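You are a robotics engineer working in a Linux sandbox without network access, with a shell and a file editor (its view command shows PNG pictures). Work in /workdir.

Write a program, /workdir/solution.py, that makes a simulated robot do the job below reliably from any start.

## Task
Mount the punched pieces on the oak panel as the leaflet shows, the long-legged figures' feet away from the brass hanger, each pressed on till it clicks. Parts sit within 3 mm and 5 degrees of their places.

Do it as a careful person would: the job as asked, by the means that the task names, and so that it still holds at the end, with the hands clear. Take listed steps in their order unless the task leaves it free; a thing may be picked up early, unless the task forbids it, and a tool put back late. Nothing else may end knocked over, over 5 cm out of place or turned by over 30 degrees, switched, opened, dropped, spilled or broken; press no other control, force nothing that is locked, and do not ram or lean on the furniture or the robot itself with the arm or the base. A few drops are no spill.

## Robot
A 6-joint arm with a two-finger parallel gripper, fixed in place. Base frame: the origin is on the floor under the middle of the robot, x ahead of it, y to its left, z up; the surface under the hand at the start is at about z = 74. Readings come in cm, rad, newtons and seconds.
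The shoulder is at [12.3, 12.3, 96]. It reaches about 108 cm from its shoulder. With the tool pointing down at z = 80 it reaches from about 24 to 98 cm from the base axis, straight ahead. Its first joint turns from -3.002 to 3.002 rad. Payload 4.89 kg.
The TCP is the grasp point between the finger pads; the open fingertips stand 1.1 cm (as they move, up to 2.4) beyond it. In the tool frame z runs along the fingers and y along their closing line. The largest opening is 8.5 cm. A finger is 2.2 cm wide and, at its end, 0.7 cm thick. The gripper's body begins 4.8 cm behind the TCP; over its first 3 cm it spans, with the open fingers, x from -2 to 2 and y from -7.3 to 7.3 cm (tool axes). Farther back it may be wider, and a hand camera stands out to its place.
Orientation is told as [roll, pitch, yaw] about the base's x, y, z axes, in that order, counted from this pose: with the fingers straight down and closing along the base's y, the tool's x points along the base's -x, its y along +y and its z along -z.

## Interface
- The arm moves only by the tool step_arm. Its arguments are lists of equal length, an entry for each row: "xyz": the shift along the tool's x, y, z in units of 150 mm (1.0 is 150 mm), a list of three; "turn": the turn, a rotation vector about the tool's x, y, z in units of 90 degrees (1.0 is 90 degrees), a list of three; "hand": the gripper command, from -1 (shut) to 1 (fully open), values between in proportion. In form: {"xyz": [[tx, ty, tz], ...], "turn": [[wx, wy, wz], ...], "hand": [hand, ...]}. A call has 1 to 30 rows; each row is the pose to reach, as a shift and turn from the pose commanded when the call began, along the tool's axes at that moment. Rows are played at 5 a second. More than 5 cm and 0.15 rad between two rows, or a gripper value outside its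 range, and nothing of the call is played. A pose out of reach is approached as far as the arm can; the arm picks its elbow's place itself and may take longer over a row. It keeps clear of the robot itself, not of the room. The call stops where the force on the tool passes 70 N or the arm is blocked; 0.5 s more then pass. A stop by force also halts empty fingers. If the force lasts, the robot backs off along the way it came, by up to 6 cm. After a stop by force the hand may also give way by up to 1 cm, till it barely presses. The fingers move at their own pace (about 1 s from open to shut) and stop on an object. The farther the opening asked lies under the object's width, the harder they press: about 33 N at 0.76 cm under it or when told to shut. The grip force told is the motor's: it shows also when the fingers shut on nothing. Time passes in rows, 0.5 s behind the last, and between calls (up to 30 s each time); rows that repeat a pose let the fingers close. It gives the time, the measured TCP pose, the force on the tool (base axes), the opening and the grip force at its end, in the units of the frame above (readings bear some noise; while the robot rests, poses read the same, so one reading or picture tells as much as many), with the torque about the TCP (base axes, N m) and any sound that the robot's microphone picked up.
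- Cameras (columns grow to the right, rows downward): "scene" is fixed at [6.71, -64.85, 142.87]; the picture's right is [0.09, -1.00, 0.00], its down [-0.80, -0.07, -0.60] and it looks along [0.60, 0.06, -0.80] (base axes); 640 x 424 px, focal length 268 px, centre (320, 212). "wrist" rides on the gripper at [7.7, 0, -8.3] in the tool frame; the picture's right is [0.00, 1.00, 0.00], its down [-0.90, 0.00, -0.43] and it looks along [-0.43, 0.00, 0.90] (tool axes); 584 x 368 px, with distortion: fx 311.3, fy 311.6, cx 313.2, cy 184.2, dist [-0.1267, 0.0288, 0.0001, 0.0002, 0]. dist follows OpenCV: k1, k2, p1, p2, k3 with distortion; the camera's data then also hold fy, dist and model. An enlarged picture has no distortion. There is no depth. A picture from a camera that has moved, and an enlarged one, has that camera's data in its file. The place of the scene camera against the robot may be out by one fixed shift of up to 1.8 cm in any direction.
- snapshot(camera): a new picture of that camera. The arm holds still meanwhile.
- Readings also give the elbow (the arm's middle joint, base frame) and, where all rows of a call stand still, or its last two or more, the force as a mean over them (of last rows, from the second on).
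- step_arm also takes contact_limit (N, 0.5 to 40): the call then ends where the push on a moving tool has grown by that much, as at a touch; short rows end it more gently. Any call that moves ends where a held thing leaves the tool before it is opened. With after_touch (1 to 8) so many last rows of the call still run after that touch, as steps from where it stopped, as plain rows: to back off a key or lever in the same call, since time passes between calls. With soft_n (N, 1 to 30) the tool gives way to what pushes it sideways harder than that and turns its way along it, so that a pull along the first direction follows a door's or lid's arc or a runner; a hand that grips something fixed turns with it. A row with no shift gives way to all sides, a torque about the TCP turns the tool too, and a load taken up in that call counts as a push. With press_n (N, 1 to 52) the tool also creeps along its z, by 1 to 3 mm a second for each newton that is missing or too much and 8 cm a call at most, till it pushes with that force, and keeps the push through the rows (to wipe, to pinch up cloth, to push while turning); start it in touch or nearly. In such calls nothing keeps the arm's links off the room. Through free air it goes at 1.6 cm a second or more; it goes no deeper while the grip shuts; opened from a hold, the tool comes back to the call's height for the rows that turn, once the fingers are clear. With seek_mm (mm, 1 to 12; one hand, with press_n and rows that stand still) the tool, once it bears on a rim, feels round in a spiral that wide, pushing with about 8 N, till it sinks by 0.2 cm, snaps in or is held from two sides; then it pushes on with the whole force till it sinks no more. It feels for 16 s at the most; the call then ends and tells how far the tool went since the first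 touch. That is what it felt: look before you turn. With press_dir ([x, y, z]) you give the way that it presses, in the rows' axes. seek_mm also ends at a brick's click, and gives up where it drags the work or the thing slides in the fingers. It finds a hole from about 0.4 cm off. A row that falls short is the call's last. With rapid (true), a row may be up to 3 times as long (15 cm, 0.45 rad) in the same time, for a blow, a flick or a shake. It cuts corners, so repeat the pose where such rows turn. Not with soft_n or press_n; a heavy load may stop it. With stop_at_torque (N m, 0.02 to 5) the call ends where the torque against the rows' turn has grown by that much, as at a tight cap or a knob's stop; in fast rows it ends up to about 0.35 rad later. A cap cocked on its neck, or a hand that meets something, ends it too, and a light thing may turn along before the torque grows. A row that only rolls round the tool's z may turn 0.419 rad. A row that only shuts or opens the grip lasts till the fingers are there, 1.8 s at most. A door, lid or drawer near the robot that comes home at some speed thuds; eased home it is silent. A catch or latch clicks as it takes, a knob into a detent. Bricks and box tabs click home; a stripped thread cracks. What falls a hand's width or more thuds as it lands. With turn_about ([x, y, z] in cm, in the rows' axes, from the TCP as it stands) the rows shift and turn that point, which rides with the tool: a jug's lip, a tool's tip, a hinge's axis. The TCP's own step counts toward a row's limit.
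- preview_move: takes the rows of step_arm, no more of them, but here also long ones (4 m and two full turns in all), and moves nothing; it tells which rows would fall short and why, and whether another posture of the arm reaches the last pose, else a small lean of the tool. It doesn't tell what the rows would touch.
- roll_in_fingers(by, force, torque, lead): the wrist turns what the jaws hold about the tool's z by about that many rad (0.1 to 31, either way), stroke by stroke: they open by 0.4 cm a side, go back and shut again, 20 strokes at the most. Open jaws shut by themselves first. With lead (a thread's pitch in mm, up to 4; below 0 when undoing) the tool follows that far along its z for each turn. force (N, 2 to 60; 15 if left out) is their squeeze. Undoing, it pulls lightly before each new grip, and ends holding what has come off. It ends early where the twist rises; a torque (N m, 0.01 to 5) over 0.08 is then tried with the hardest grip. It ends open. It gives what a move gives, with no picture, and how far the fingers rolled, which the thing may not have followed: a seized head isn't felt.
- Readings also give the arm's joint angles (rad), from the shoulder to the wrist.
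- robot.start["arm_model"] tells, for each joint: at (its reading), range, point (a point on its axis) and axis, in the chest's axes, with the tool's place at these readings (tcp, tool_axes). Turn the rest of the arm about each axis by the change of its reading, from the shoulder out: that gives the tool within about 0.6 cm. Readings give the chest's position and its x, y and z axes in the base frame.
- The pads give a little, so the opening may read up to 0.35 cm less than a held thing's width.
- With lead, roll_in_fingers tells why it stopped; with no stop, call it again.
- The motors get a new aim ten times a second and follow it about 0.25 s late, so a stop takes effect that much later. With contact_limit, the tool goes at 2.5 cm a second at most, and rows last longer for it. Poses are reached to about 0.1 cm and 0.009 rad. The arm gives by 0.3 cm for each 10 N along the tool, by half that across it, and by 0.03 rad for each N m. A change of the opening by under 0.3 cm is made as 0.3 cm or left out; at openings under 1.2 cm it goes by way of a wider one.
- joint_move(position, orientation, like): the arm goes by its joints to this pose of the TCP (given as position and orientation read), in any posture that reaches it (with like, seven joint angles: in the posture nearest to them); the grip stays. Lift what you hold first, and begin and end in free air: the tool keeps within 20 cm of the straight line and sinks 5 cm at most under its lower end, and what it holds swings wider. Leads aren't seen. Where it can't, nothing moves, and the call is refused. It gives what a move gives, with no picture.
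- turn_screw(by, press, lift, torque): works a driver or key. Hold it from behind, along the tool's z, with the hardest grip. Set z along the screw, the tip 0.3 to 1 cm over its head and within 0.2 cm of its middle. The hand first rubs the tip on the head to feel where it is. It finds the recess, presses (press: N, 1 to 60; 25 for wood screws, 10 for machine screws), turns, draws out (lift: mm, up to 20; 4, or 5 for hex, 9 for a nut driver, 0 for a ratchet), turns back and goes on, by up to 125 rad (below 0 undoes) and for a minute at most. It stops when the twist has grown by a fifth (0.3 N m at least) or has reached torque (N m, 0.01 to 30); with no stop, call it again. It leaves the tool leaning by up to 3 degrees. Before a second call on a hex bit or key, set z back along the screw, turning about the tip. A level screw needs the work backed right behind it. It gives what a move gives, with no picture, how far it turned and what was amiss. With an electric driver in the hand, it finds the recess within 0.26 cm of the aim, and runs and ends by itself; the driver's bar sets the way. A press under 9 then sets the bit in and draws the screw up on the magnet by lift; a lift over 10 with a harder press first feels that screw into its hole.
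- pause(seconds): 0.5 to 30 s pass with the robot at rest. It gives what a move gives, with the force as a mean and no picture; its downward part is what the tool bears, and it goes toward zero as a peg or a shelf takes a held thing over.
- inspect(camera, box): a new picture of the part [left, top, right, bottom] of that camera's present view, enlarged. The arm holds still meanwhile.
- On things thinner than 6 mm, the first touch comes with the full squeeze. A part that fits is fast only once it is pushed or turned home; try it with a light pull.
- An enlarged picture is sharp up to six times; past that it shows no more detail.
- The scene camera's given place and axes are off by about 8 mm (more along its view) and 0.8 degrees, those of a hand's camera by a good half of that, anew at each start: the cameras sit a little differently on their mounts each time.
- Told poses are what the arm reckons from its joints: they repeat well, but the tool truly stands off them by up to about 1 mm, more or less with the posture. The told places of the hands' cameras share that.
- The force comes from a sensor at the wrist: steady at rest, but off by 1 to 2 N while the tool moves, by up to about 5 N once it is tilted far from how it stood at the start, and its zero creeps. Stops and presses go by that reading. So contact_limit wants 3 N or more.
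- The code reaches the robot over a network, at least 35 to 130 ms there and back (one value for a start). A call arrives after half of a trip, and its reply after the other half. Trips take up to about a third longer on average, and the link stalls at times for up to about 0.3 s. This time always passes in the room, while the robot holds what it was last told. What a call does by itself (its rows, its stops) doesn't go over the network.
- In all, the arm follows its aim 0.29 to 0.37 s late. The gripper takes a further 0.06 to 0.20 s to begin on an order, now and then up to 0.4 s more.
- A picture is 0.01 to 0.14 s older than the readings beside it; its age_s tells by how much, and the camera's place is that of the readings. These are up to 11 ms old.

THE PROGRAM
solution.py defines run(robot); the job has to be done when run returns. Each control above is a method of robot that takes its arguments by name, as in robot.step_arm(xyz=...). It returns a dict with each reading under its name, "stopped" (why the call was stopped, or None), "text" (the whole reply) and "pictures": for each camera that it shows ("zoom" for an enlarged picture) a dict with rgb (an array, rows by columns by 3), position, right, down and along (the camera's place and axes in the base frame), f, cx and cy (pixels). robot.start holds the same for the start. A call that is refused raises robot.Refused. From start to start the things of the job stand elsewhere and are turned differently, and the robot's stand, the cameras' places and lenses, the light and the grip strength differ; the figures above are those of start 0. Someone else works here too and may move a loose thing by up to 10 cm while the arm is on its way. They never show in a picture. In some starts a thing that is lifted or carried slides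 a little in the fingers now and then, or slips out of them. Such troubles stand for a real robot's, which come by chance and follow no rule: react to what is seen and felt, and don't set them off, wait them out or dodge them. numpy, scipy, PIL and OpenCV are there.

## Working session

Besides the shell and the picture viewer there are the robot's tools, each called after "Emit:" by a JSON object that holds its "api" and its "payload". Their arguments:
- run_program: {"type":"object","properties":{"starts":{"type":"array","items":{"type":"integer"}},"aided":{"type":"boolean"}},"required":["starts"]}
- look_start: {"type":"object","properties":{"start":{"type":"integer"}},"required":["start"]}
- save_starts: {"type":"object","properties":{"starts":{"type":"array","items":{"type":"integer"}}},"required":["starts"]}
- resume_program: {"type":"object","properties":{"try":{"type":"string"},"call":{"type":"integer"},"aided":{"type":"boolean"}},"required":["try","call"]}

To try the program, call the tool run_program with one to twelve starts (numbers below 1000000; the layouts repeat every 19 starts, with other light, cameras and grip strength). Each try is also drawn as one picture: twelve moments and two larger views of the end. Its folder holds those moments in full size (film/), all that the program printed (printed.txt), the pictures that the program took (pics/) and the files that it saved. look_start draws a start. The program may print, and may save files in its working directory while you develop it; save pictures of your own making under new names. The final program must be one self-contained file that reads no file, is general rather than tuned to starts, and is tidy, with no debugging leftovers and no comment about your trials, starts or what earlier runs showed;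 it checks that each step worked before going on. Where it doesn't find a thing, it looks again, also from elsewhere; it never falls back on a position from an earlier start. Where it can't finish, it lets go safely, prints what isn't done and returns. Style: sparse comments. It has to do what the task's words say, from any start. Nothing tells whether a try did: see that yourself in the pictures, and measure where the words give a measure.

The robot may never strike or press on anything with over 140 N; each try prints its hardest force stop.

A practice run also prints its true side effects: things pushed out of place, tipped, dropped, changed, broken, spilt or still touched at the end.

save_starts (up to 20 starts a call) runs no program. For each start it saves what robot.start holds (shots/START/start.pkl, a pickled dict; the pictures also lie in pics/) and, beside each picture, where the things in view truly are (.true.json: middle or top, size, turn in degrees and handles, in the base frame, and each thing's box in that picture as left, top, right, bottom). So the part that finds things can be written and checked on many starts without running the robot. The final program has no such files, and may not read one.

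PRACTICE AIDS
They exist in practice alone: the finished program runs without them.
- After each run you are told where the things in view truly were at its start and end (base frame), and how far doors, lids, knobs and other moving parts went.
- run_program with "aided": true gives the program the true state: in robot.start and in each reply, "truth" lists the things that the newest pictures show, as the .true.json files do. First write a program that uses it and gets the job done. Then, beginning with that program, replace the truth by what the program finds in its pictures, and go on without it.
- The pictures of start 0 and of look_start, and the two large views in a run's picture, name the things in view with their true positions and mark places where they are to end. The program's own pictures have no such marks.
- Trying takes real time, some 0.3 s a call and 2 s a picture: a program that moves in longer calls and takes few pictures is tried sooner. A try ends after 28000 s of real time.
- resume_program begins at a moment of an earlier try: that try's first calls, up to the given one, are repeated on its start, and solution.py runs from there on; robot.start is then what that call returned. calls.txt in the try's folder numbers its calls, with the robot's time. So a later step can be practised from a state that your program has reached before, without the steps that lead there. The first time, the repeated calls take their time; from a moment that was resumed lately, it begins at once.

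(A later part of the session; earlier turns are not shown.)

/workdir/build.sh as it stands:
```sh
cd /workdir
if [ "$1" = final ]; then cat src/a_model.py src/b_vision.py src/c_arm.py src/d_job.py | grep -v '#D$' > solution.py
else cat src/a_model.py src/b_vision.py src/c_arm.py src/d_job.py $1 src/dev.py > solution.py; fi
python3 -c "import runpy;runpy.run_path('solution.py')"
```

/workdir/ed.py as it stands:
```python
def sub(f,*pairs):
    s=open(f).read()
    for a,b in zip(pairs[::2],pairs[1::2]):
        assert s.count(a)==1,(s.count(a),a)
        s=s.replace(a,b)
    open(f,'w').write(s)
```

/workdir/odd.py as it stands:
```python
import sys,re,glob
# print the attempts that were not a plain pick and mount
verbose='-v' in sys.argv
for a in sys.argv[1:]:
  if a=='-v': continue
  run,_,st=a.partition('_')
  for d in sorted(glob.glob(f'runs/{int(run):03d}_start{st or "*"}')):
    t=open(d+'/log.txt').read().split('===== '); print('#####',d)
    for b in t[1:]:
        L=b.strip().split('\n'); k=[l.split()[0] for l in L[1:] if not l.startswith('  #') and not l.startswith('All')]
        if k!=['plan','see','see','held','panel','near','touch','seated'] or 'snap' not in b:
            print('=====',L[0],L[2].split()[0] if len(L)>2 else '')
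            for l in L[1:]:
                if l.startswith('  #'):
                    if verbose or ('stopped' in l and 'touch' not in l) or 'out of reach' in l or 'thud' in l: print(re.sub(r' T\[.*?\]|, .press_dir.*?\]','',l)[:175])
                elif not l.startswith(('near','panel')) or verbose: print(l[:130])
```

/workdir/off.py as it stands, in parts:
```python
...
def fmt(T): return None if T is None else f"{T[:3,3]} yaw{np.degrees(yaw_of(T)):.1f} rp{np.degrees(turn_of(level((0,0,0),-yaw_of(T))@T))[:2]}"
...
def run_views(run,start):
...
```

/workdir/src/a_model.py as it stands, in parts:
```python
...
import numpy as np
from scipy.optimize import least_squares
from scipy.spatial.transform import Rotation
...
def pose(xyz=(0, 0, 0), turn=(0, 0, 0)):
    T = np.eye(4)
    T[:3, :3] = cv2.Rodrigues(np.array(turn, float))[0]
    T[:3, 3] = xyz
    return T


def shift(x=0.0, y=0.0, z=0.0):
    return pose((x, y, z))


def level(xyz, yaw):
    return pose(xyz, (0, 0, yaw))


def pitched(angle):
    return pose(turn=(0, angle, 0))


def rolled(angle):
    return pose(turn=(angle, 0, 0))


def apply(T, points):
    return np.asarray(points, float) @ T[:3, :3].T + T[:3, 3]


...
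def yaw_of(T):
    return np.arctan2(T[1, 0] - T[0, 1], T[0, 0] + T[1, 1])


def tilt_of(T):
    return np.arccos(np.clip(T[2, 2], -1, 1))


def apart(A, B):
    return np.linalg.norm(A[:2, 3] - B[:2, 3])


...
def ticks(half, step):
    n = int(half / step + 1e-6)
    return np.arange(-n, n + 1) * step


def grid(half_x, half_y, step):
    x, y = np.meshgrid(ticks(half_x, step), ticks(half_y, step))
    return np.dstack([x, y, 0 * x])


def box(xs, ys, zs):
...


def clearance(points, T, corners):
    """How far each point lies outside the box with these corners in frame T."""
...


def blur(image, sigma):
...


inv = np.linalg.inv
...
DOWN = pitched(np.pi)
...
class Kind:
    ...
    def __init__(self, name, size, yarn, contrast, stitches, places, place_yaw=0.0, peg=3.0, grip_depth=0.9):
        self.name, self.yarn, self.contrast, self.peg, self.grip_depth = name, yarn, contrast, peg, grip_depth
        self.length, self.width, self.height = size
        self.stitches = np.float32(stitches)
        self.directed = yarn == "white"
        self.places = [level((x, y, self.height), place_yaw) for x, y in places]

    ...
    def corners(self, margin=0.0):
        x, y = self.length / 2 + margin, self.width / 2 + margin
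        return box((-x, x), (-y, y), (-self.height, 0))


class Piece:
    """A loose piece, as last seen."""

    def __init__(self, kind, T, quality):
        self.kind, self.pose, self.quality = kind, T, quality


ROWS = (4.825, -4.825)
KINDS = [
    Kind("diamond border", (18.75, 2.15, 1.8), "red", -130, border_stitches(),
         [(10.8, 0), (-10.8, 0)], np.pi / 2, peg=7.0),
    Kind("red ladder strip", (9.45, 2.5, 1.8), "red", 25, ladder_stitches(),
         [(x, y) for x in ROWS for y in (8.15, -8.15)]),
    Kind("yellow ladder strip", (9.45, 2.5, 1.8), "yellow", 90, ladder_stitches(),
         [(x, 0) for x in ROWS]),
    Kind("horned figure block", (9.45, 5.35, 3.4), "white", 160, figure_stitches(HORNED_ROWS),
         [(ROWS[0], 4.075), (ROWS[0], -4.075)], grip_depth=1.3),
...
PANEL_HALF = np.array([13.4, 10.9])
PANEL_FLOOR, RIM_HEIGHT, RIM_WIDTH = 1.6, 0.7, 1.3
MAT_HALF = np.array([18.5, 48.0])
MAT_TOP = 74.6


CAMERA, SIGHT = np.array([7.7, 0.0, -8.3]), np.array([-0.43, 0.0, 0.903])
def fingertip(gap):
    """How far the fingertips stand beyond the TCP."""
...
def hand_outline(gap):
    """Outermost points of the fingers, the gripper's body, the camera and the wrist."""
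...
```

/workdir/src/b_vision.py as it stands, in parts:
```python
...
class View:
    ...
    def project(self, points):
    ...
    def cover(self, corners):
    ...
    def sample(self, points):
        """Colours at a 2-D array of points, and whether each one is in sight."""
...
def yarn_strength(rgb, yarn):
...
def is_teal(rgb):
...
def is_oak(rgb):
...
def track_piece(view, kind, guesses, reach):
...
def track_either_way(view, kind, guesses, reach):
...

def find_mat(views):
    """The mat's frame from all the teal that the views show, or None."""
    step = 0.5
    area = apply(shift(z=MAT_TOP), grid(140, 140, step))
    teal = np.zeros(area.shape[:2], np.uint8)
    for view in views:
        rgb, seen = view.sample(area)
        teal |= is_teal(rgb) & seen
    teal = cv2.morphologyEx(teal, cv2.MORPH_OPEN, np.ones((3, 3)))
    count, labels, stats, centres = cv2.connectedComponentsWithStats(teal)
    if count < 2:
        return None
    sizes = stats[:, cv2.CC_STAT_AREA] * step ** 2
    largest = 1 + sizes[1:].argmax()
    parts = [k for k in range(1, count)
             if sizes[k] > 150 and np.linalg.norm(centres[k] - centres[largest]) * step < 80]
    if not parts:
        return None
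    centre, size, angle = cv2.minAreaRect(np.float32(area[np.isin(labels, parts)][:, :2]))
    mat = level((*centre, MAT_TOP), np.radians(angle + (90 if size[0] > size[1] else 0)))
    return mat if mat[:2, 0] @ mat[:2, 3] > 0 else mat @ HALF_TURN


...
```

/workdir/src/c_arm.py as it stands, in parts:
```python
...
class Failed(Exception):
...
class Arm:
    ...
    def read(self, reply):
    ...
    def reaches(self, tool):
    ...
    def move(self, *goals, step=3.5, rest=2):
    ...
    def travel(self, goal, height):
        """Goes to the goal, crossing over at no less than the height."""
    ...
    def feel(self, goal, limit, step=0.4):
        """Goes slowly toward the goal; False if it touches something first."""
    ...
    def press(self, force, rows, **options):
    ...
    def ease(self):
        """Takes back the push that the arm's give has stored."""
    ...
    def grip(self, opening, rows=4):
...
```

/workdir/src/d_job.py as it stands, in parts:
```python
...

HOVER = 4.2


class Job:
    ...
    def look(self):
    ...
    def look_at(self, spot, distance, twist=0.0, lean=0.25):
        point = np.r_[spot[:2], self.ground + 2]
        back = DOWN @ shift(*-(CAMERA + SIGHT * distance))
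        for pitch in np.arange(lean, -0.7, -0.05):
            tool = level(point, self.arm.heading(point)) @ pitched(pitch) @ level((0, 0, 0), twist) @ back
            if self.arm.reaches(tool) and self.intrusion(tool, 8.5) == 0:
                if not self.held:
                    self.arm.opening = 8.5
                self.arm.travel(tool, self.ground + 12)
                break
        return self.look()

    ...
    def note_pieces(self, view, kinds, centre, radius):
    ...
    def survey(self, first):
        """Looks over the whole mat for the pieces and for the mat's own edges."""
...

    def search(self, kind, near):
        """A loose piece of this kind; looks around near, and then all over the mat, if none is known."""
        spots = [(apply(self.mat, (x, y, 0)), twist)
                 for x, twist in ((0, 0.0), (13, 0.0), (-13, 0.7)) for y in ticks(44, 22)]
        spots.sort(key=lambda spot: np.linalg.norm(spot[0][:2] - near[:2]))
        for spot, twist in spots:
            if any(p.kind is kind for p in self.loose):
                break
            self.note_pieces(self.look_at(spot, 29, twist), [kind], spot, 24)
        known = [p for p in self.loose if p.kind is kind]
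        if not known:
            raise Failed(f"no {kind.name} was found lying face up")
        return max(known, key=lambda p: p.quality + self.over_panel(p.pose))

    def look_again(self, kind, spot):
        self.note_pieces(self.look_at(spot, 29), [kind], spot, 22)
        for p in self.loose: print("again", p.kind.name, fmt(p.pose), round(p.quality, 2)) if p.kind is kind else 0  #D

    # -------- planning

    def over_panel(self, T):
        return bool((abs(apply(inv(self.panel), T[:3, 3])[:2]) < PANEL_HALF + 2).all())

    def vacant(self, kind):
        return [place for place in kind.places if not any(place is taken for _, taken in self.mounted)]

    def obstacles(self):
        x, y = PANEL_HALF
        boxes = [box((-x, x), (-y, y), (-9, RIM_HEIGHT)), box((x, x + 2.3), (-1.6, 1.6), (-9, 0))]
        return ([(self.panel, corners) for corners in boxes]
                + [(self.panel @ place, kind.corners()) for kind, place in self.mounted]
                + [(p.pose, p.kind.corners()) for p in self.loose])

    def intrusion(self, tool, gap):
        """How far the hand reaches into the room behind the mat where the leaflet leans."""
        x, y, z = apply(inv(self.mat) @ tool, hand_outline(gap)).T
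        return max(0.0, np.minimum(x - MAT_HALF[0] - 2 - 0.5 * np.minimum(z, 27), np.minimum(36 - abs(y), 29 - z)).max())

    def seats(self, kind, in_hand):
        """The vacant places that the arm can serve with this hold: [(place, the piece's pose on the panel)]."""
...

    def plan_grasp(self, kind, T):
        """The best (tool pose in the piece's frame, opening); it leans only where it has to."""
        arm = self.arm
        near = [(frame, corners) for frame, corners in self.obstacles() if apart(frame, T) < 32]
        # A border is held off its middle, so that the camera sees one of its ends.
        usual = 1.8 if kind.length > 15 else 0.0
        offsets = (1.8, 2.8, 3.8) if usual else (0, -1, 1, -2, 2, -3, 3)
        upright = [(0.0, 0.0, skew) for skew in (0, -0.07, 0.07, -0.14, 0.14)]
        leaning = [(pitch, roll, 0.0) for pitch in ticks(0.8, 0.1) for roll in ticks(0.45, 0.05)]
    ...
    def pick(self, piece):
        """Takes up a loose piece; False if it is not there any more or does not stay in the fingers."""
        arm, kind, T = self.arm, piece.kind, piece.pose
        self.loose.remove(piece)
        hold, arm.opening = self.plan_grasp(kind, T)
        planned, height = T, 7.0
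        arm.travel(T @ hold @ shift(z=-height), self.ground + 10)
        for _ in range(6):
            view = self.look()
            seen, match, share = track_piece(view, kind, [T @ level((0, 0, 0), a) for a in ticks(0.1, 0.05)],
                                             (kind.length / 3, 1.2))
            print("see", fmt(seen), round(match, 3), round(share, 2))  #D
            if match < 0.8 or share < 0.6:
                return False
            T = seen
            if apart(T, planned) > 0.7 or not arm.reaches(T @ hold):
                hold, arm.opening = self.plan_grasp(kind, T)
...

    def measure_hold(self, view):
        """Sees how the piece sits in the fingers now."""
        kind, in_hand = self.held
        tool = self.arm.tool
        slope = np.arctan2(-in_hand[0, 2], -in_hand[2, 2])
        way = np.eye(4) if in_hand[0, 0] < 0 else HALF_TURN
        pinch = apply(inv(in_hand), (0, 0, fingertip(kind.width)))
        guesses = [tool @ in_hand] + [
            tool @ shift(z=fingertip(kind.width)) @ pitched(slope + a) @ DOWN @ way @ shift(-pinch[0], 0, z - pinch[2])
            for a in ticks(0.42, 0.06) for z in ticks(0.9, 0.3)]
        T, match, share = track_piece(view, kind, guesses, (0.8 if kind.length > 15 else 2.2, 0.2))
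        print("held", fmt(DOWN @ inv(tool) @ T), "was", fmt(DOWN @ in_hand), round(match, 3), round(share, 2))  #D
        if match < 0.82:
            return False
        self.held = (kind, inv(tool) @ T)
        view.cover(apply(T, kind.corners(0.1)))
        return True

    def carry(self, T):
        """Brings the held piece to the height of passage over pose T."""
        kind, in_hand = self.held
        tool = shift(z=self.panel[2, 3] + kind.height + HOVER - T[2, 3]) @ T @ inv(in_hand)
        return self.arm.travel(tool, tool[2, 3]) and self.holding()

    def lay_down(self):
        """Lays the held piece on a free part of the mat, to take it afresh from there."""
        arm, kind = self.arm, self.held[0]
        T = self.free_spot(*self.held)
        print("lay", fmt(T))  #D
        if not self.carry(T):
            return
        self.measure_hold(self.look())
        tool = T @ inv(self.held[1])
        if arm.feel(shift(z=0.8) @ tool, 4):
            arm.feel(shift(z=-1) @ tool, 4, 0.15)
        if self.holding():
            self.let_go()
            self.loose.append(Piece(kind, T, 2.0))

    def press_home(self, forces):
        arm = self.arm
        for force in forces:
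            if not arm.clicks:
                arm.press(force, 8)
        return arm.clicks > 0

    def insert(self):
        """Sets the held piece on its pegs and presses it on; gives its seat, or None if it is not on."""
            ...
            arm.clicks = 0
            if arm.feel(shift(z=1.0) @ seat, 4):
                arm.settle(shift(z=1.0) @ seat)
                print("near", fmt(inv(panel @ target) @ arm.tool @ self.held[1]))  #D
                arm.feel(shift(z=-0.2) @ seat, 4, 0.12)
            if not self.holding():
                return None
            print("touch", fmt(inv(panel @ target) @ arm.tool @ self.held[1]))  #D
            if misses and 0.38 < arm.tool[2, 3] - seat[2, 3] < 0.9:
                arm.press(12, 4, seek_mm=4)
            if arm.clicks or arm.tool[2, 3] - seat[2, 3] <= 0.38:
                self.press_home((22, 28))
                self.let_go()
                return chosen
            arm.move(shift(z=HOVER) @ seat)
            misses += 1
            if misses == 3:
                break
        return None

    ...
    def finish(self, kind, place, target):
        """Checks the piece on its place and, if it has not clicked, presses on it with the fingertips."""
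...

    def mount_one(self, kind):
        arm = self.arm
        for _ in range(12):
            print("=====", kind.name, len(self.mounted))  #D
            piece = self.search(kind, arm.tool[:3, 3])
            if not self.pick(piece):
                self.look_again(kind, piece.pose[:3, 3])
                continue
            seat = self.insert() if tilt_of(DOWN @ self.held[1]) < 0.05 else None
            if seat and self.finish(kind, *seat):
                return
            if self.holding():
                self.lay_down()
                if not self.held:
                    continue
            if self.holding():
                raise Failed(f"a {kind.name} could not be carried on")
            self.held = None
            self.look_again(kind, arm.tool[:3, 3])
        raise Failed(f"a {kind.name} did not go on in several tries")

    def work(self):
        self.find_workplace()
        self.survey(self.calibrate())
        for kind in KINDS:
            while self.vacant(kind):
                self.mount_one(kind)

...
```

View /workdir/pics/v.png

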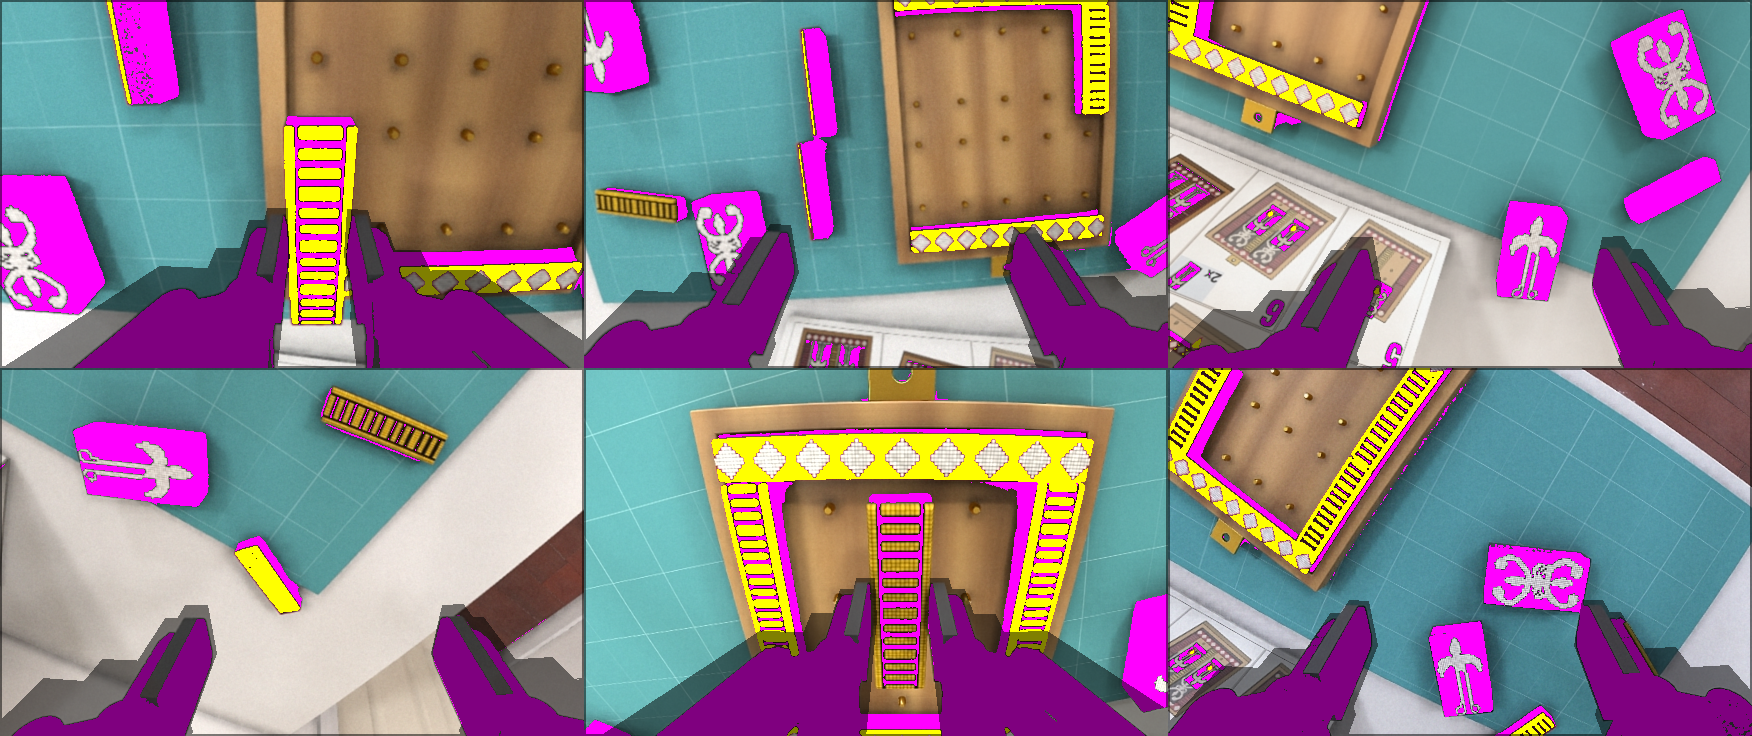

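```bash
cd /workdir && cp -r src src_v1 && python3 - <<'E'
from ed import sub
sub('src/a_model.py','''        return box((-x, x), (-y, y), (-self.height, 0))
''','''        return box((-x, x), (-y, y), (-self.height, 0))

    def side(self, quarter):
        """One of the four long sides: its frame, its width and the depth behind it."""
        width, depth = (self.height, self.width) if quarter % 2 else (self.width, self.height)
        return self.middle @ rolled(quarter * np.pi / 2) @ shift(z=depth / 2), width, depth

    def span(self, hold):
        return self.width if abs(hold[1, 1]) > 0.7 else self.height

    def hold(self, quarter, flip, offset=0.0, pitch=0.0, roll=0.0, skew=0.0, short=0.0):
        """A grasp over one side: the tool's pose in the piece's frame, and the opening to come with."""
        frame, width, height = self.side(quarter)
        opening = width + (1.4 if quarter else 0.8) + 2.5 * abs(skew) + 0.4 * abs(roll)
        dip = 1.1 * abs(np.sin(pitch)) + (opening / 2 + 0.7) * abs(np.sin(roll))
        depth = min(self.grip_depth + dip, height - (0 if roll else 0.25) - dip) - short
        return (frame @ level((0, 0, -depth), flip) @ level((-offset, 0, 0), skew) @ rolled(roll) @ pitched(pitch)
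                @ DOWN @ shift(z=-fingertip(width))), opening
''','''        self.stitches = np.float32(stitches)
''','''        self.middle = shift(z=-self.height / 2)
        self.stitches = np.float32(stitches)
''','''MAT_TOP = 74.6

''','''MAT_TOP, MAT_THICKNESS = 74.6, 0.6


# ---------------------------------------------------------------- the hand
''')

sub('src/b_vision.py','''def find_mat(''','''def stray_mask(view, kind):
    """Where the uncovered part of the picture shows black felt or this kind's yarn."""
    rgb = blur(view.rgb, 0.6)
    green = rgb[is_teal(rgb), 1]
    light = np.median(green) if len(green) > 5000 else 150
    felt = (rgb[..., 1] < 0.6 * light) & (np.ptp(rgb, axis=-1) < 0.17 * light)
    if not kind.directed:
        felt |= yarn_strength(rgb, kind.yarn) > 0.4
    felt = cv2.morphologyEx(np.uint8(felt), cv2.MORPH_CLOSE, np.ones((5, 5))) & view.clear
    outlines = cv2.findContours(felt, cv2.RETR_EXTERNAL, cv2.CHAIN_APPROX_SIMPLE)[0]
    filled = cv2.fillPoly(felt.copy(), outlines, 1) & ~is_oak(rgb) | felt
    return cv2.morphologyEx(filled & view.clear, cv2.MORPH_OPEN, np.ones((5, 5)))


def find_strays(view, kind, mat):
    """Rough poses of the middles of dark things on or near the mat that may be such a piece."""
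    step = 0.25
    area = apply(mat @ shift(z=kind.width / 2), grid(*(MAT_HALF + 9), step))
    mask = cv2.remap(stray_mask(view, kind), view.project(area), None, cv2.INTER_NEAREST)
    count, labels = cv2.connectedComponents(cv2.morphologyEx(mask, cv2.MORPH_OPEN, np.ones((4, 4))))
    strays = []
    for points in (area[labels == label] for label in range(1, count)):
        if 0.25 < len(points) * step ** 2 / (kind.length * kind.height) < 5:
            centre, size, angle = cv2.minAreaRect(np.float32(points[:, :2]))
            strays.append(level((*centre, points[0, 2]), np.radians(angle + 90 * (size[0] < size[1]))))
    return strays


def fit_outline(views, kind, guesses, spread):
    """The pose, near one of the guesses, in which the piece fills its outlines in the views; or None."""
    masks = [stray_mask(view, kind) for view in views]
    layers = [np.float32(np.dstack([mask, view.clear - mask, 1 + 0 * mask])) for mask, view in zip(masks, views)]
    sums = [layer.cumsum(1) - layer / 2 for layer in layers]

    def enclosed(T, corners):
        """Pixels of felt, of background and in all within a box's outlines."""
        total = np.zeros(3)
        for view, table in zip(views, sums):
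            hull = cv2.convexHull(view.project(apply(T, corners)))
            edges = np.roll(hull, -1, 0) - hull
            at = np.float32(hull + edges * np.linspace(0.01, 0.99, 50)[:, None])
            total += abs(edges[:, 0, 1] @ cv2.remap(table, at, None, cv2.INTER_LINEAR, None, cv2.BORDER_REPLICATE).mean(1))
        return total

    def refine(guess):
        def moved(v):
            v = v * spread
            return shift(*centre + v[:3]) @ pose(turn=v[3:]) @ shift(*-centre) @ guess

        def cost(v):
            felt, background, _ = enclosed(moved(v), corners)
            return background - felt + 5 * v @ v

        centre = (guess @ kind.middle)[:3, 3]
        v = np.zeros(6)
        for size in (1.0, -0.5, 0.2):
            v = minimize(cost, v, method="Nelder-Mead",
                         options={"initial_simplex": v + size * np.eye(7, 6), "xatol": 0.02, "fatol": 1}).x
        return cost(v), moved(v)

    corners = kind.corners()
    T = min(map(refine, guesses), key=lambda fit: fit[0])[1]
    inside = enclosed(T, corners)
    around = enclosed(T, corners + 0.6 * np.sign(corners - corners.mean(0))) - inside
    print("outline", fmt(T @ kind.middle), inside / inside[2], around / around[2])  #D
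    fits = inside[0] > 0.4 * inside[2] and inside[1] < 0.2 * inside[0] and around[0] < 0.25 * around[2]
    return T if fits else None


def face_about(views, kind, T):
    """Of the two poses with the same outline, the one whose face is where the yarn shows."""
    def evidence(P):
        face = kind.face(0.1)
        total = 0.0
        for view in views:
            eye = apply(inv(P), view.camera[:3, 3])
            rgb, seen = view.sample(apply(P, face))
            yarn = np.minimum(yarn_strength(rgb, kind.yarn), 0.6) - (0.6 if kind.directed else 0.0)
            total += max(0, eye[2] / np.linalg.norm(eye) - 0.1) * np.mean(((yarn_strength(rgb, kind.yarn) > 0.5) - 0.06) * seen)
        return total
    return max((T, T @ kind.side(2)[0]), key=evidence)


def find_mat(''','''            yarn = np.minimum(yarn_strength(rgb, kind.yarn), 0.6) - (0.6 if kind.directed else 0.0)
            total += max(0, eye[2] / np.linalg.norm(eye) - 0.1) * np.mean(((yarn_strength(rgb, kind.yarn) > 0.5) - 0.06) * seen)
''','''            yarn = yarn_strength(rgb, kind.yarn) > (0.55 if kind.directed else 0.2)
            total += max(0, eye[2] / np.linalg.norm(eye) - 0.1) * np.mean((yarn - 0.06) * seen)
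        print("evidence", total)  #D
''')
sub('src/a_model.py','import least_squares','import least_squares, minimize')

s=open('src/d_job.py').read()
def swap(a,b,new):
    global s
    i=s.index(a); j=s.index(b,i); s=s[:i]+new+s[j:]
swap('    def search(','    # -------- planning','''    def without_known(self, view):
        for kind, T in self.pieces():
            view.cover(apply(T, kind.corners(0.25)))
        return view

    def examine(self, kind, stray):
        """Looks at a dark thing from three sides, and notes it if it is a piece, however it lies."""
        views = [self.look_at(stray[:3, 3], 26, twist, 0.0) for twist in (-2.1, 0, 2.1)]
        for view in views:
            self.note_pieces(view, KINDS, stray[:3, 3], 8)
        views = [self.without_known(view) for view in views]
        sightings = [(apart(T, stray), T, view) for view in views for T in find_strays(view, kind, self.mat)]
        for distance, T, view in sorted(sightings, key=lambda sighting: sighting[0])[:3]:
            sight = view.camera[:3, 3] - T[:3, 3]
            rests = [(z, rolled(a)) for z in (0, 2.2) for a in (0, np.pi / 2)]
            rests.append(((kind.length - kind.width) / 2, pitched(np.pi / 2)))
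            guesses = [shift(*sight * z / sight[2]) @ T @ turn @ inv(kind.middle) for z, turn in rests]
            found = fit_outline(views, kind, guesses, (1, 1, 1, 0.2, 0.2, 0.2)) if distance < 10 else None
            if found is not None and -1.5 < apply(found, kind.corners())[:, 2].min() - self.ground < 5.5:
                self.loose.append(Piece(kind, face_about(views, kind, found), 2.0))
                return

    def search(self, kind, near):
        """The next loose piece of this kind. If one is missing, looks around near and then all over the mat."""
        def known():
            return [p for p in self.loose if p.kind is kind]

        def missing():
            return len(known()) < len(self.vacant(kind))

        spots = [(apply(self.mat, (x, y, 0)), twist)
                 for x, twist in ((0, 0.0), (13, 0.0), (-13, 0.7)) for y in ticks(44, 22)]
        spots.sort(key=lambda spot: np.linalg.norm(spot[0][:2] - near[:2]))
        examined = []
        for spot, twist in [(near, 0.0)] + spots:
            if not missing():
                break
            view = self.look_at(spot, 30, twist)
            self.note_pieces(view, [kind], spot, 24)
            for stray in find_strays(self.without_known(view), kind, self.mat):
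                if missing() and all(apart(stray, other) > 3 for other in examined):
                    print("stray", fmt(stray))  #D
                    examined.append(stray)
                    self.examine(kind, stray)
            for p in known(): print("known", fmt(p.pose), round(p.quality, 2))  #D
        if not known():
            raise Failed(f"a {kind.name} was not found")
        return max(known(), key=lambda p: p.quality + self.over_panel(p.pose))

''')
swap('    def obstacles(','    def intrusion(','''    def pieces(self):
        return [(kind, self.panel @ place) for kind, place in self.mounted] + [(p.kind, p.pose) for p in self.loose]

    def obstacles(self):
        x, y = PANEL_HALF
        boxes = [box((-x, x), (-y, y), (-9, RIM_HEIGHT)), box((x, x + 2.3), (-1.6, 1.6), (-9, 0))]
        return [(self.panel, corners) for corners in boxes] + [(T, kind.corners()) for kind, T in self.pieces()]

    def ceiling(self):
        """A height at which the empty hand passes over everything."""
        return 6 + max([self.ground + 4] + [apply(T, kind.corners())[:, 2].max() for kind, T in self.pieces()])

''')
swap('    def plan_grasp(','    def measure_hold(','''    def crowding(self, tool, gap, things):
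        """A cost for how closely the hand comes to things in this pose."""
        points = apply(tool, hand_outline(gap))
        gaps = [clearance(points, *thing).min() for thing in things if apart(thing[0], tool) < 32]
        gaps.append(points[:, 2].min() - self.ground + MAT_THICKNESS)
        return sum(8 * max(0, 0.2 - gap) for gap in gaps) + 3 * self.intrusion(tool, gap)

    def room(self, kind, T, things):
        """How far a piece in this pose would be from the nearest thing, seen from above."""
        points = apply(T @ kind.middle, kind.face(0.5, 0.4).reshape(-1, 3))
        return min(clearance(points * (1, 1, 0) + (0, 0, apply(frame, corners)[:, 2].mean()), frame, corners).min()
                   for frame, corners in things)

    def plan_grasp(self, kind, T):
        """The best (tool pose in the piece's frame, opening).

        A piece that lies face up is taken upright if possible. Any other is taken at a slant, so that it
        can be stood on its end, and from there be laid on its back.
        """
        arm, things = self.arm, self.obstacles()
        face_up, standing = tilt_of(T) < 0.8, abs(T[2, 0]) > 0.8
        # A border is held off its middle, so that the camera sees one of its ends.
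        usual = 1.8 if kind.length > 15 and face_up else 0.0
        offsets = (1.8, 2.8, 3.8, 5.5, 7) if usual else (0, -1, 1, -2, 2, -3, 3)
        slanting = [(SLANT, 0, 0, 0)]
        upright = [(0, 0, skew, short) for short in (0, 0.4) for skew in (0, -0.07, 0.07, -0.14, 0.14)]
        leaning = [(pitch, roll, 0, 0) for pitch in ticks(0.8, 0.1) for roll in ticks(0.45, 0.05)]
        best = (np.inf, None, None)
        for styles in (upright, leaning) if face_up else (slanting, upright, leaning):
            for quarter, flip, offset, style in itertools.product(range(1 if face_up else 4), (0, np.pi), offsets, styles):
                cost = 0.25 * (offset - usual) ** 2
                cost += 2 * (standing and quarter > 0) if styles is slanting else np.abs(style) @ (4, 12, 8, 4)
                if cost > best[0]:
                    continue
                hold, opening = kind.hold(quarter, flip, offset, *style)
                tool = T @ hold
                if tilt_of(tool @ DOWN) > MAX_LEAN or not all(
                        arm.reaches(P) for P in (shift(z=6) @ tool, tool, tool @ shift(z=-7))):
                    continue
                cost += self.crowding(tool, opening, things) + 0.3 * abs(arm.twist(tool))
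                if cost < best[0] and face_up and (
                        styles is leaning or not self.seats(kind, inv(kind.hold(0, flip, offset)[0]))):
                    cost += 3
                if cost < best[0]:
                    best = (cost, hold, opening)
                    _why = np.round((cost, quarter, flip, offset, *style, self.intrusion(tool, opening)), 2)  #D
            if best[0] < (4 if face_up else 1.5):
                break
        if best[1] is None:
            raise Failed(f"a {kind.name} lies out of reach")
        print("plan", *_why)  #D
        return best[1:]

    def free_spot(self, kind, in_hand):
        """A pose on the mat for the held piece, face up if the hold allows, from which it can be taken again."""
        arm, things = self.arm, self.obstacles()
        turns = [np.eye(4), pitched(np.pi / 2), pitched(-np.pi / 2)] + [rolled(q * np.pi / 2) for q in (1, 2, 3)]
        rest = min(turns, key=lambda turn: max(tilt_of(turn @ inv(in_hand) @ DOWN), MAX_LEAN)) @ inv(kind.middle)
        rest = shift(z=self.ground - MAT_TOP - apply(rest, kind.corners())[:, 2].min()) @ rest
        face_up = tilt_of(rest) < 0.1
        quarter = max(range(4), key=lambda q: round((rest @ kind.side(q)[0])[2, 2]))
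        again = [kind.hold(quarter, flip, pitch=0 if face_up else SLANT) for flip in (0, np.pi)]
        again = [(hold, opening) for hold, opening in again if tilt_of(rest @ hold @ DOWN) < MAX_LEAN]

        def handling(tool, gap):
            near = all(arm.reaches(shift(z=z) @ tool) for z in (0, 9)) and abs(arm.twist(tool)) < 2.9
            return self.crowding(tool, gap, things) if near else np.inf

        best = (np.inf, None)
        for x, y, yaw in itertools.product(ticks(14, 2), ticks(42, 2), np.arange(8) * np.pi / 4):
            T = self.mat @ level((x, y, 0), yaw) @ rest
            tool = T @ inv(in_hand)
            edge = (MAT_HALF - abs(apply(inv(self.mat) @ T, kind.corners())[:, :2])).min()
            cost = 0.03 * apart(tool, arm.tool) + 0.3 * abs(arm.twist(tool) - arm.twist(arm.tool))
            cost += 0.2 * max(0, 8 - edge) + (kind.directed and face_up) * 2 * abs(abs(arm.twist(T @ DOWN)) - 1.2)
            if edge < 0.5 or cost > best[0]:
                continue
            room = self.room(kind, T, things)
            cost += 3 * max(0, 3 - room)
            if room < 0.3 or cost > best[0]:
                continue
            cost += handling(tool, arm.gap + 0.8) + min(handling(T @ hold, opening) for hold, opening in again)
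            if cost < best[0]:
                best = (cost, T)
        if best[1] is None:
            raise Failed(f"there is no room on the mat for a {kind.name}")
        print("lay", fmt(best[1]), round(best[0], 2))  #D
        return best[1]

    # -------- handling

    def holding(self):
        return self.held is not None and self.arm.gap > self.held[0].span(self.held[1]) - 0.5

    def let_go(self):
        arm = self.arm
        arm.ease()
        arm.grip(max(arm.gap, self.held[0].span(self.held[1])) + 0.8, 2)
        arm.move(arm.tool @ shift(z=-3), shift(z=4) @ arm.tool @ shift(z=-3))
        self.held = None

    def sight(self, kind, T):
        """The exact pose of a piece that is expected at T, from close by; None if it is not there."""
        view = self.look()
        eye = apply(inv(T), view.camera[:3, 3])
        if eye[2] > 0.5 * np.linalg.norm(eye):
            guesses = [T @ level((0, 0, 0), a) for a in ticks(0.1, 0.05)]
            seen, match, share = track_either_way(view, kind, guesses, (kind.length / 3, 1.2))
            print("see", fmt(seen), round(match, 3), round(share, 2))  #D
            if match > 0.88 and share > 0.6:
                return seen
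        if tilt_of(T) > 0.3:
            return fit_outline([self.without_known(view)], kind, [T], (0.7, 0.7, 0.03, 0.01, 0.01, 0.1))
        return None

    def drag_clear(self, kind, T):
        """Draws a hemmed-in piece into the open with the fingertips on its top."""
        arm, things = self.arm, self.obstacles()
        top = max((T @ kind.side(quarter)[0] for quarter in range(4)), key=lambda side: side[2, 2])
        ways = [shift(3 * np.cos(a), 3 * np.sin(a)) for a in yaw_of(top) + np.arange(8) * np.pi / 4]
        way = max(ways, key=lambda way: self.room(kind, way @ T, things) - 0.1 * apart(way @ T, self.mat))
        tools = [level(top[:3, 3] + 0.15 * way[:3, 3], yaw_of(top) + a) @ shift(z=fingertip(2)) @ DOWN
                 for a in (np.pi / 2, -np.pi / 2)]
        tool = min(tools, key=lambda P: abs(arm.twist(P)))
        print("drag", fmt(way))  #D
        arm.opening = 2.0
        arm.travel(shift(z=3) @ tool, self.ceiling())
        if not arm.feel(shift(z=-1) @ tool, 4, 0.25):
            arm.press(6, 3)
            arm.feel(way @ arm.tool, 7, 0.3)
        arm.move(shift(z=6) @ arm.tool)

    def pick(self, piece):
        """Takes up a loose piece; False if it is not there any more or does not stay in the fingers."""
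        arm, kind, T = self.arm, piece.kind, piece.pose
        ceiling = self.ceiling()
        self.loose.remove(piece)
        planned = None
        for _ in range(6):
            if planned is None:
                hold, arm.opening = self.plan_grasp(kind, T)
                planned, height = T, 7.0
                arm.travel(T @ hold @ shift(z=-height), ceiling)
            else:
                height = 3.2
                arm.move(T @ hold @ shift(z=-height))
            T = self.sight(kind, T)
            if T is None:
                return False
            if apart(T, planned) > 0.7 or T[:3, 0] @ planned[:3, 0] < 0.98 or not arm.reaches(T @ hold):
                planned = None
            elif height < 7:
                break
        else:
            return False
        if not arm.feel(T @ hold, 5) and (inv(arm.tool) @ T @ hold)[2, 3] > 0.4:
            arm.move(arm.tool @ shift(z=-4))
            if abs(T[2, 0]) < 0.8:
                self.drag_clear(kind, T)
            return False
        if 0.17 < abs(hold[2, 1]) < 0.985 and arm.force[2] < 5:
            # Leaning sideways, the upper finger gets a hold only with the lower one right down on the mat.
            arm.feel(shift(z=-0.4) @ arm.tool, 3, 0.1)
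        arm.grip(kind.span(hold) - 1, 3)
        self.held = (kind, inv(arm.tool) @ T)
        if not self.holding() or arm.gap > kind.span(hold) + 0.5:
            self.let_go()
            return False
        return True

''')
swap('    def carry(','    def press_home(','''    def carry(self, T):
        """Brings the held piece to the height of passage over pose T."""
        kind, in_hand = self.held

        def passing(tool):
            return shift(z=self.panel[2, 3] + HOVER - apply(tool @ in_hand, kind.corners())[:, 2].min()) @ tool

        goal = passing(T @ inv(in_hand))
        return self.arm.travel(goal, max(goal[2, 3], passing(self.arm.tool)[2, 3])) and self.holding()

    def set_down(self):
        """Sets the held piece on a free part of the mat, to take it afresh from there."""
        arm, kind = self.arm, self.held[0]
        T = self.free_spot(*self.held)
        if not self.carry(T):
            return
        if tilt_of(T) < 0.1:
            self.measure_hold(self.look())
        tool = T @ inv(self.held[1])
        if arm.feel(shift(z=0.8) @ tool, 4):
            arm.feel(shift(z=-1) @ tool, 4, 0.15)
        if self.holding():
            self.let_go()
            self.loose.append(Piece(kind, T, 2.0))

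''')
swap('    def mount_one(','    def work(','''    def mount_one(self, kind):
        last_seen = self.arm.tool
        for _ in range(24):
            print("=====", kind.name, len(self.mounted))  #D
            piece = self.search(kind, last_seen[:3, 3])
            last_seen = piece.pose
            if not self.pick(piece):
                continue
            seat = self.insert() if tilt_of(DOWN @ self.held[1]) < 0.05 else None
            if seat and self.finish(kind, *seat):
                return
            if self.holding():
                self.set_down()
            if self.holding():
                raise Failed(f"a {kind.name} could not be carried on")
            self.held, last_seen = None, self.arm.tool
        raise Failed(f"a {kind.name} did not go on in several tries")

''')
s=s.replace('HOVER = 4.2\n','HOVER = 4.2\nSLANT, MAX_LEAN = np.pi / 4, 0.95\n')
s=s.replace('self.arm.travel(tool, self.ground + 12)','self.arm.travel(tool, self.ceiling() + 2)')
s=s.replace('if misses and 0.38 <','if misses > 1 and 0.47 <').replace('seek_mm=4','seek_mm=3').replace('<= 0.38:','<= 0.47:').replace('if misses == 3:','if misses == 4:').replace('''        for _ in range(6):
            seats''','''        for _ in range(7):
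            seats''')
open('src/d_job.py','w').write(s)
E
cat > src/xr.py <<'E'

def _resume_work(self):
    import re
    ST=RESUME
    self.mount=np.array(ST['mount']); self.panel=np.array(ST['panel']); self.ground=self.panel[2,3]-PANEL_FLOOR; self.mat=np.array(ST['mat'])
    view=self.look_at(self.panel[:3,3],30)
    for k in KINDS:
        for pl in k.places:
            T,m,sh=track_piece(view,k,[self.panel@pl],(.4,.4))
            if m>.9 and len(self.mounted)<ST['n']: self.mounted.append((k,pl))
    print('mounted',len(self.mounted))
    self.survey(view)
    n=0
    for kind in KINDS:
        while self.vacant(kind) and n<ST['count']:
            self.mount_one(kind); n+=1
Job.work=_resume_work
E
cat > mkres.py <<'E'
exec(open('off.py').read())
import re,subprocess
run,st,n,count=map(int,sys.argv[1:5])
get,panel,mount=run_views(run,st)
l=[l for l in open(f'runs/{run:03d}_start{st}/log.txt') if l.startswith('mat')][0]
v=[float(x) for x in re.findall(r'-?\d+\.?\d*',l)]
R=dict(mount=mount.tolist(),panel=panel.tolist(),mat=level(v[6:9],np.radians(v[9])).tolist(),n=n,count=count)
open('src/xr_.py','w').write(f'\nRESUME={R}\n'+open(sys.argv[5] if len(sys.argv)>5 else 'src/xr.py').read())
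subprocess.run('sh build.sh src/xr_.py',shell=True)
E
python3 mkres.py 8 13 4 2; time python3 t3.py | cut -c1-150 | grep -v '^=='
```

```text
   red ladd [37.5, -65.3, 75.3] r 72.5 rel -47 tilt 11 mat [ 17.89 -26.38] 2.06 0.0 3.14 1.0 0.0 0.0 0.0 0.0 0.52
   horned f [83.9, 7.1, 76.3] r 78.2 rel -3 tilt 0 mat [ 6.75 47.2 ] 1.46 0.0 0.0 0.0 0.0 0.0 -0.07 0.0 0.0
   long-leg [35.2, -45.9, 76.1] r 54.4 rel 3 tilt 0 mat [  9.79 -24.71] 2.01 0.0 0.0 0.0 0.0 0.0 0.14 0.0 0.0
   red ladd [101.6, 3.4, 75.5] r 95.7 rel -47 tilt 0 mat [17.11 47.73] 4.72 0.0 3.14 1.0 -0.3 0.0 0.0 0.0 0.0
   red ladd [102.6, -19.4, 75.5] r 98.5 rel -84 tilt 0 mat [17.56 38.87] 7.04 0.0 0.0 0.0 0.0 0.3 0.0 0.0 0.0
   yellow l [99.6, -6.1, 75.5] r 93.8 rel 50 tilt 0 mat [ 5.94 46.  ] 3.92 0.0 3.14 1.0 -0.1 0.0 0.0 0.0 0.0
   red ladd [102.9, -4.3, 75.5] r 97.0 rel 62 tilt 0 mat [ 7.21 41.44] 4.96 0.0 3.14 0.0 -0.4 0.0 0.0 0.0 0.0
   yellow l [100.7, -17.9, 75.5] r 96.4 rel -80 tilt 0 mat [15.27 30.26] 5.82 0.0 3.14 0.0 0.0 0.2 0.0 0.0 0.0
   red ladd [99.2, -7.7, 75.5] r 93.5 rel -52 tilt 0 mat [22.25 36.48] 5.09 0.0 3.14 2.0 -0.2 0.0 0.0 0.0 0.0
   red ladd [63.5, -43.7, 75.5] r 72.2 rel -83 tilt 0 mat [ 23.64 -14.2 ] 19.54 0.0 0.0 1.0 0.0 0.0 0.0 0.0 6.28
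   red ladd [107.6, -8.3, 75.5] r 101.9 rel 25 tilt 9 mat [19.02 41.58] 5.15 0.0 3.14 0.0 -0.5 0.0 0.0 0.0 0.0
   red ladd [98.7, 3.8, 75.5] r 92.8 rel 59 tilt 0 mat [ 4.53 44.02] 2.57 0.0 3.14 3.0 0.0 0.0 0.0 0.0 0.0
   yellow l [58.8, -58.2, 75.3] r 78.6 rel 87 tilt 10 mat [ 20.15 -28.04] 8.77 0.0 0.0 2.0 0.0 0.0 0.0 0.0 2.44
   long-leg [97.6, -17.1, 76.1] r 93.2 rel -11 tilt 0 mat [18.53 28.46] 2.31 0.0 3.14 3.0 0.0 0.0 0.0 0.0 0.0
   yellow l [26.0, -61.1, 75.5] r 64.3 rel 33 tilt 0 mat [  8.29 -33.79] 2.66 0.0 0.0 -2.0 0.0 0.0 0.0 0.0 0.0
real	0m7.323s
user	0m7.329s
sys	0m0.208s
```

Emit:
{"api": "resume_program", "payload": {"try": "008_start13", "call": 108, "aided": true}}

```text
start 13: the program ran to its end; ended at 371 s after 75 calls; force stops 0; side effects: none; picture: runs/011_start13/film.png
truly, at the start (base frame, cm): oak panel middle [65.6, -26.0, 75.7], turned -135.0 degrees; diamond border middle [76.4, 5.6, 75.5], turned -135.0 degrees; diamond border middle [45.7, -33.8, 75.5], turned 146.0 degrees; red ladder strip middle [76.0, -12.4, 75.5], turned -17.0 degrees; red ladder strip middle [98.7, 3.8, 75.5], turned 143.0 degrees; red ladder strip middle [41.2, -39.7, 75.5], turned 62.0 degrees; red ladder strip middle [58.5, -45.8, 75.5], turned -147.0 degrees; yellow ladder strip middle [67.4, 4.8, 75.4], turned 128.0 degrees; yellow ladder strip middle [58.8, -58.2, 75.3], turned -61.0 degrees; horned figure block middle [85.9, -0.1, 76.3], turned 96.0 degrees; horned figure block middle [47.9, -53.7, 76.3], turned -132.0 degrees; long-legged figure block middle [97.6, -17.1, 76.1], turned 60.0 degrees; long-legged figure block middle [30.9, -46.7, 76.1], turned -28.0 degrees; teal project board middle [64.4, -24.8, 74.3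], turned -135.0 degrees
truly, at the end (base frame, cm): oak panel middle [65.6, -26.0, 75.7], turned -135.0 degrees; diamond border middle [72.4, -32.8, 77.1], turned -135.0 degrees; red ladder strip middle [67.1, -16.0, 77.1], turned 45.0 degrees; red ladder strip middle [74.0, -22.8, 77.1], turned -135.0 degrees; red ladder strip middle [55.6, -27.6, 77.1], turned 45.0 degrees; red ladder strip middle [62.4, -34.4, 77.1], turned -135.0 degrees; yellow ladder strip middle [58.8, -58.2, 75.3], turned -61.0 degrees; horned figure block middle [47.9, -53.7, 76.3], turned -132.0 degrees; long-legged figure block middle [97.6, -17.1, 76.1], turned 60.0 degrees; long-legged figure block middle [30.9, -46.7, 76.1], turned -28.0 degrees; teal project board middle [64.4, -24.8, 74.3], turned -135.0 degrees; panel leaflet middle [86.0, -46.1, 87.3], turned -135.0 degrees
Not mounted: 2 x yellow ladder strip, 2 x horned figure block, 2 x long-legged figure block. tries 4 snaps 2 lay 2
real 163 cpu 39 pics 22
```

```bash
cd /workdir && python3 odd.py 11 -v | cut -c1-150 | head -80
```

```text
##### runs/011_start13
===== red ladder strip 4 #12
  #11 t240.6 n4  p[86.56, 2.8, 96.27] o[0.001, 0.251, -0.126] F[0.48, 0.07, -0.12] g8.48/0.0
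  #12 snapshot pic5
stray [97.49 -1.52 75.85] yaw97.1 rp[0. 0.]
  #13 t245.7 n20  p[97.45, 1.53, 91.95] o[0.13, 0.075, -2.262] F[-0.12, 0.01, 1.27] g8.48/0.2
  #14 snapshot pic6
  #15 t250.2 n19  p[94.07, -0.94, 91.94] o[0.0, 0.004, -0.162] F[0.22, 0.07, 0.47] g8.48/0.0
  #16 snapshot pic7
  #17 t254.8 n19  p[97.19, -4.57, 92.06] o[-0.089, 0.053, 1.93] F[-0.26, 0.03, 0.81] g8.48/0.1
  #18 snapshot pic8
outline [97.16 -1.42 75.65] yaw96.8 rp[-7.54 -0.38] [0.99 0.01 1.  ] [0.07 0.93 1.  ]
evidence -0.146864133732788
evidence 0.0
known [ 58.62 -46.15  76.38] yaw123.6 rp[-0.27  0.4 ] 0.98
known [97.28 -1.4  74.76] yaw102.6 rp[172.23  -8.65] 2.0
plan 0.74 2.0 0.0 0.0 0.79 0.0 0.0 0.0 0.0
  #19 t266.4 n10  p[95.45, 5.08, 82.35] o[-0.187, 0.77, 1.562] F[1.5, 2.56, 0.93] g3.97/0.0
  #20 snapshot pic9
outline [97.14 -1.26 75.7 ] yaw96.2 rp[172.56   1.55] [1. 0. 1.] [0.13 0.88 1.  ]
  #21 t268.0 n4  p[96.09, 2.52, 79.71] o[-0.185, 0.777, 1.564] F[1.84, 2.67, 1.03] g3.97/0.0
  #22 snapshot pic10
outline [97.11 -1.23 75.79] yaw84.3 rp[171.74  19.23] [1. 0. 1.] [0.12 0.88 1.  ]
  #23 t270.5 n8 {'contact_limit': 5} p[96.76, 0.45, 77.59] o[-0.166, 0.792, 1.576] F[1.4, 2.4, 0.4] g3.97/0.0
  #24 t272.4 n3  p[96.76, 0.44, 77.61] o[-0.166, 0.792, 1.576] F[1.56, 2.38, 0.96] g2.52/27.3
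lay [87.25  6.89 79.47] yaw-90.0 rp[ -0. -90.] 0.39
  #25 t277.1 n18  p[87.29, 4.12, 86.9] o[0.0, -0.78, 1.583] F[-0.18, -1.81, -0.4] g2.52/27.4
  #26 t280.5 n13 {'contact_limit': 4} p[87.3, 4.1, 81.91] o[-0.002, -0.789, 1.585] F[-0.5, -2.0, -0.5] g2.52/27.4
  #27 t282.6 n12 {'contact_limit': 4} p[87.36, 4.16, 81.19] o[-0.003, -0.789, 1.576] F[-0.4, -1.7, 0.4] g2.52/27.7 stopped in row 8: touch
  #28 t284.0 n2  p[87.36, 4.16, 81.19] o[-0.003, -0.789, 1.576] F[-0.53, -1.97, -0.39] g3.32/0.0
  #29 t285.7 n5  p[87.37, 2.04, 87.26] o[-0.003, -0.789, 1.576] F[-0.42, -1.93, -0.73] g3.32/0.1
===== red ladder strip 4 #30
plan 0.51 0.0 0.0 0.0 0.79 0.0 0.0 0.0 0.0
  #30 t292.4 n30  p[87.16, 12.73, 90.2] o[-0.002, -0.785, -1.569] F[1.6, 2.2, -0.4] g3.32/0.1
  #31 t294.0 n4  p[87.29, 12.74, 86.08] o[-0.002, -0.785, -1.567] F[1.79, 2.69, 0.36] g3.32/0.1
  #32 snapshot pic11
see [87.31  6.92 79.56] yaw-90.2 rp[ -0.24 -89.34] 0.99 1.0
  #33 t295.6 n4  p[87.38, 10.02, 83.55] o[0.002, -0.777, -1.58] F[1.88, 2.48, -0.11] g3.32/0.1
  #34 snapshot pic12
see [87.33  6.92 79.55] yaw-90.3 rp[ -0.31 -88.92] 0.979 1.0
  #35 t298.2 n9 {'contact_limit': 5} p[87.31, 7.82, 81.31] o[-0.007, -0.766, -1.572] F[1.9, 2.4, -0.1] g3.32/0.0
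  #36 t299.9 n3  p[87.31, 7.81, 81.3] o[-0.007, -0.766, -1.572] F[1.83, 2.53, 0.1] g2.52/26.9
lay [ 87.25 -10.98  76.54] yaw-135.0 rp[0. 0.] 0.64
  #37 t305.0 n20  p[85.98, -12.16, 83.25] o[0.005, 0.785, -2.349] F[-0.38, -1.32, 0.74] g2.52/26.9
  #38 snapshot pic13
held [-0.65  0.12 -1.6 ] yaw-0.5 rp[  0.59 -46.19] was [-0.57  0.03 -1.88] yaw-0.1 rp[ -0.03 -45.03] 0.962 0.98
  #39 t308.8 n14 {'contact_limit': 4} p[85.99, -12.1, 77.95] o[-0.007, 0.799, -2.358] F[-0.9, -2.0, 1.0] g2.52/27.2
  #40 t311.0 n12 {'contact_limit': 4} p[86.03, -12.02, 77.2] o[-0.007, 0.81, -2.351] F[-0.9, -1.6, 1.3] g2.52/27.3 stopped in row 8: touch
  #41 t312.7 n2  p[86.03, -12.02, 77.21] o[-0.007, 0.81, -2.351] F[-1.03, -1.71, 1.48] g3.32/0.0
  #42 t314.4 n5  p[84.51, -13.63, 83.33] o[-0.007, 0.81, -2.351] F[-0.96, -1.49, 0.62] g3.36/0.1
===== red ladder strip 5 #59
plan 0.02 0.0 3.14 0.0 0.0 0.0 0.0 0.0 0.0
  #59 t347.2 n10  p[58.49, -46.15, 84.74] o[0.007, -0.011, -0.986] F[0.02, -0.5, 0.82] g3.32/0.0
  #60 snapshot pic18
see [ 58.58 -46.02  76.59] yaw123.4 rp[-0.31  0.02] 0.993 1.0
  #61 t348.6 n3  p[58.53, -46.0, 81.26] o[0.007, 0.002, -0.986] F[0.2, -0.05, 0.83] g3.32/0.1
  #62 snapshot pic19
see [ 58.59 -46.02  76.57] yaw123.4 rp[-0.26  0.02] 0.99 1.0
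  #63 t351.2 n9 {'contact_limit': 5} p[58.63, -46.0, 78.09] o[0.005, 0.002, -0.986] F[0.2, -0.3, 1.1] g3.32/0.0
  #64 t352.9 n3  p[58.64, -46.0, 78.07] o[0.005, 0.002, -0.995] F[-0.35, -0.11, 1.13] g2.52/26.4
  #65 t355.3 n8  p[62.47, -34.53, 83.78] o[-0.002, 0.002, -0.784] F[0.25, 0.26, 0.13] g2.52/25.7
  #66 snapshot pic20
held [-0.04 -0.09 -1.43] yaw179.9 rp[ 0.05 -0.08] was [-0.01 -0.06 -1.5 ] yaw-179.6 rp[0.03 0.13] 0.964 0.99
panel [-0.04 -0.02  0.  ] yaw0.0 rp[0. 0.] 10.0
  #67 t358.1 n9 {'contact_limit': 4} p[62.61, -34.47, 80.61] o[-0.004, 0.002, -0.784] F[-0.2, -0.1, 0.2] g2.52/25.6
  #68 t359.3 n2  p[62.5, -34.53, 80.59] o[0.002, -0.005, -0.783] F[-0.3, -0.7, 0.5] g2.52/25.8
near [0.03 0.05 1.01] yaw-0.1 rp[-0.07  0.21]
  #69 t362.0 n11 {'contact_limit': 4} p[62.56, -34.52, 79.81] o[0.002, -0.005, -0.783] F[-0.3, 0.0, 1.0] g2.52/26.2 stopped in row 11: touch
touch [-0.01 -0.    0.23] yaw-0.1 rp[-0.07  0.21]
  #70 t364.3 n8 {'press_n': 22} p[62.62, -34.55, 79.52] o[0.0, -0.005, -0.78] F[-2.89, 3.62, 17.56] g2.52/26.2 heard: snap
  #71 t365.2 n1  p[62.62, -34.55, 79.52] o[0.0, -0.005, -0.78] F[1.1, 1.5, 9.3] g2.52/25.6
  #72 t367.1 n2  p[62.62, -34.54, 79.52] o[0.0, -0.005, -0.78] F[-0.01, 0.39, 0.93] g3.36/0.1
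  #73 t368.8 n5  p[62.54, -34.61, 86.12] o[0.007, 0.0, -0.78] F[0.03, 0.09, 0.95] g3.36/0.0
  #74 snapshot pic21
seated [-0.04  0.02  0.03] yaw-0.2 rp[-0.24  0.18] 0.993 1
  #75 t370.6 n5  p[62.52, -34.6, 94.73] o[0.007, 0.0, -0.78] F[-0.12, 0.32, 1.02] g3.36/0.0
Not mounted: 2 x yellow ladder strip, 2 x horned figure block, 2 x long-legged figure block.
```

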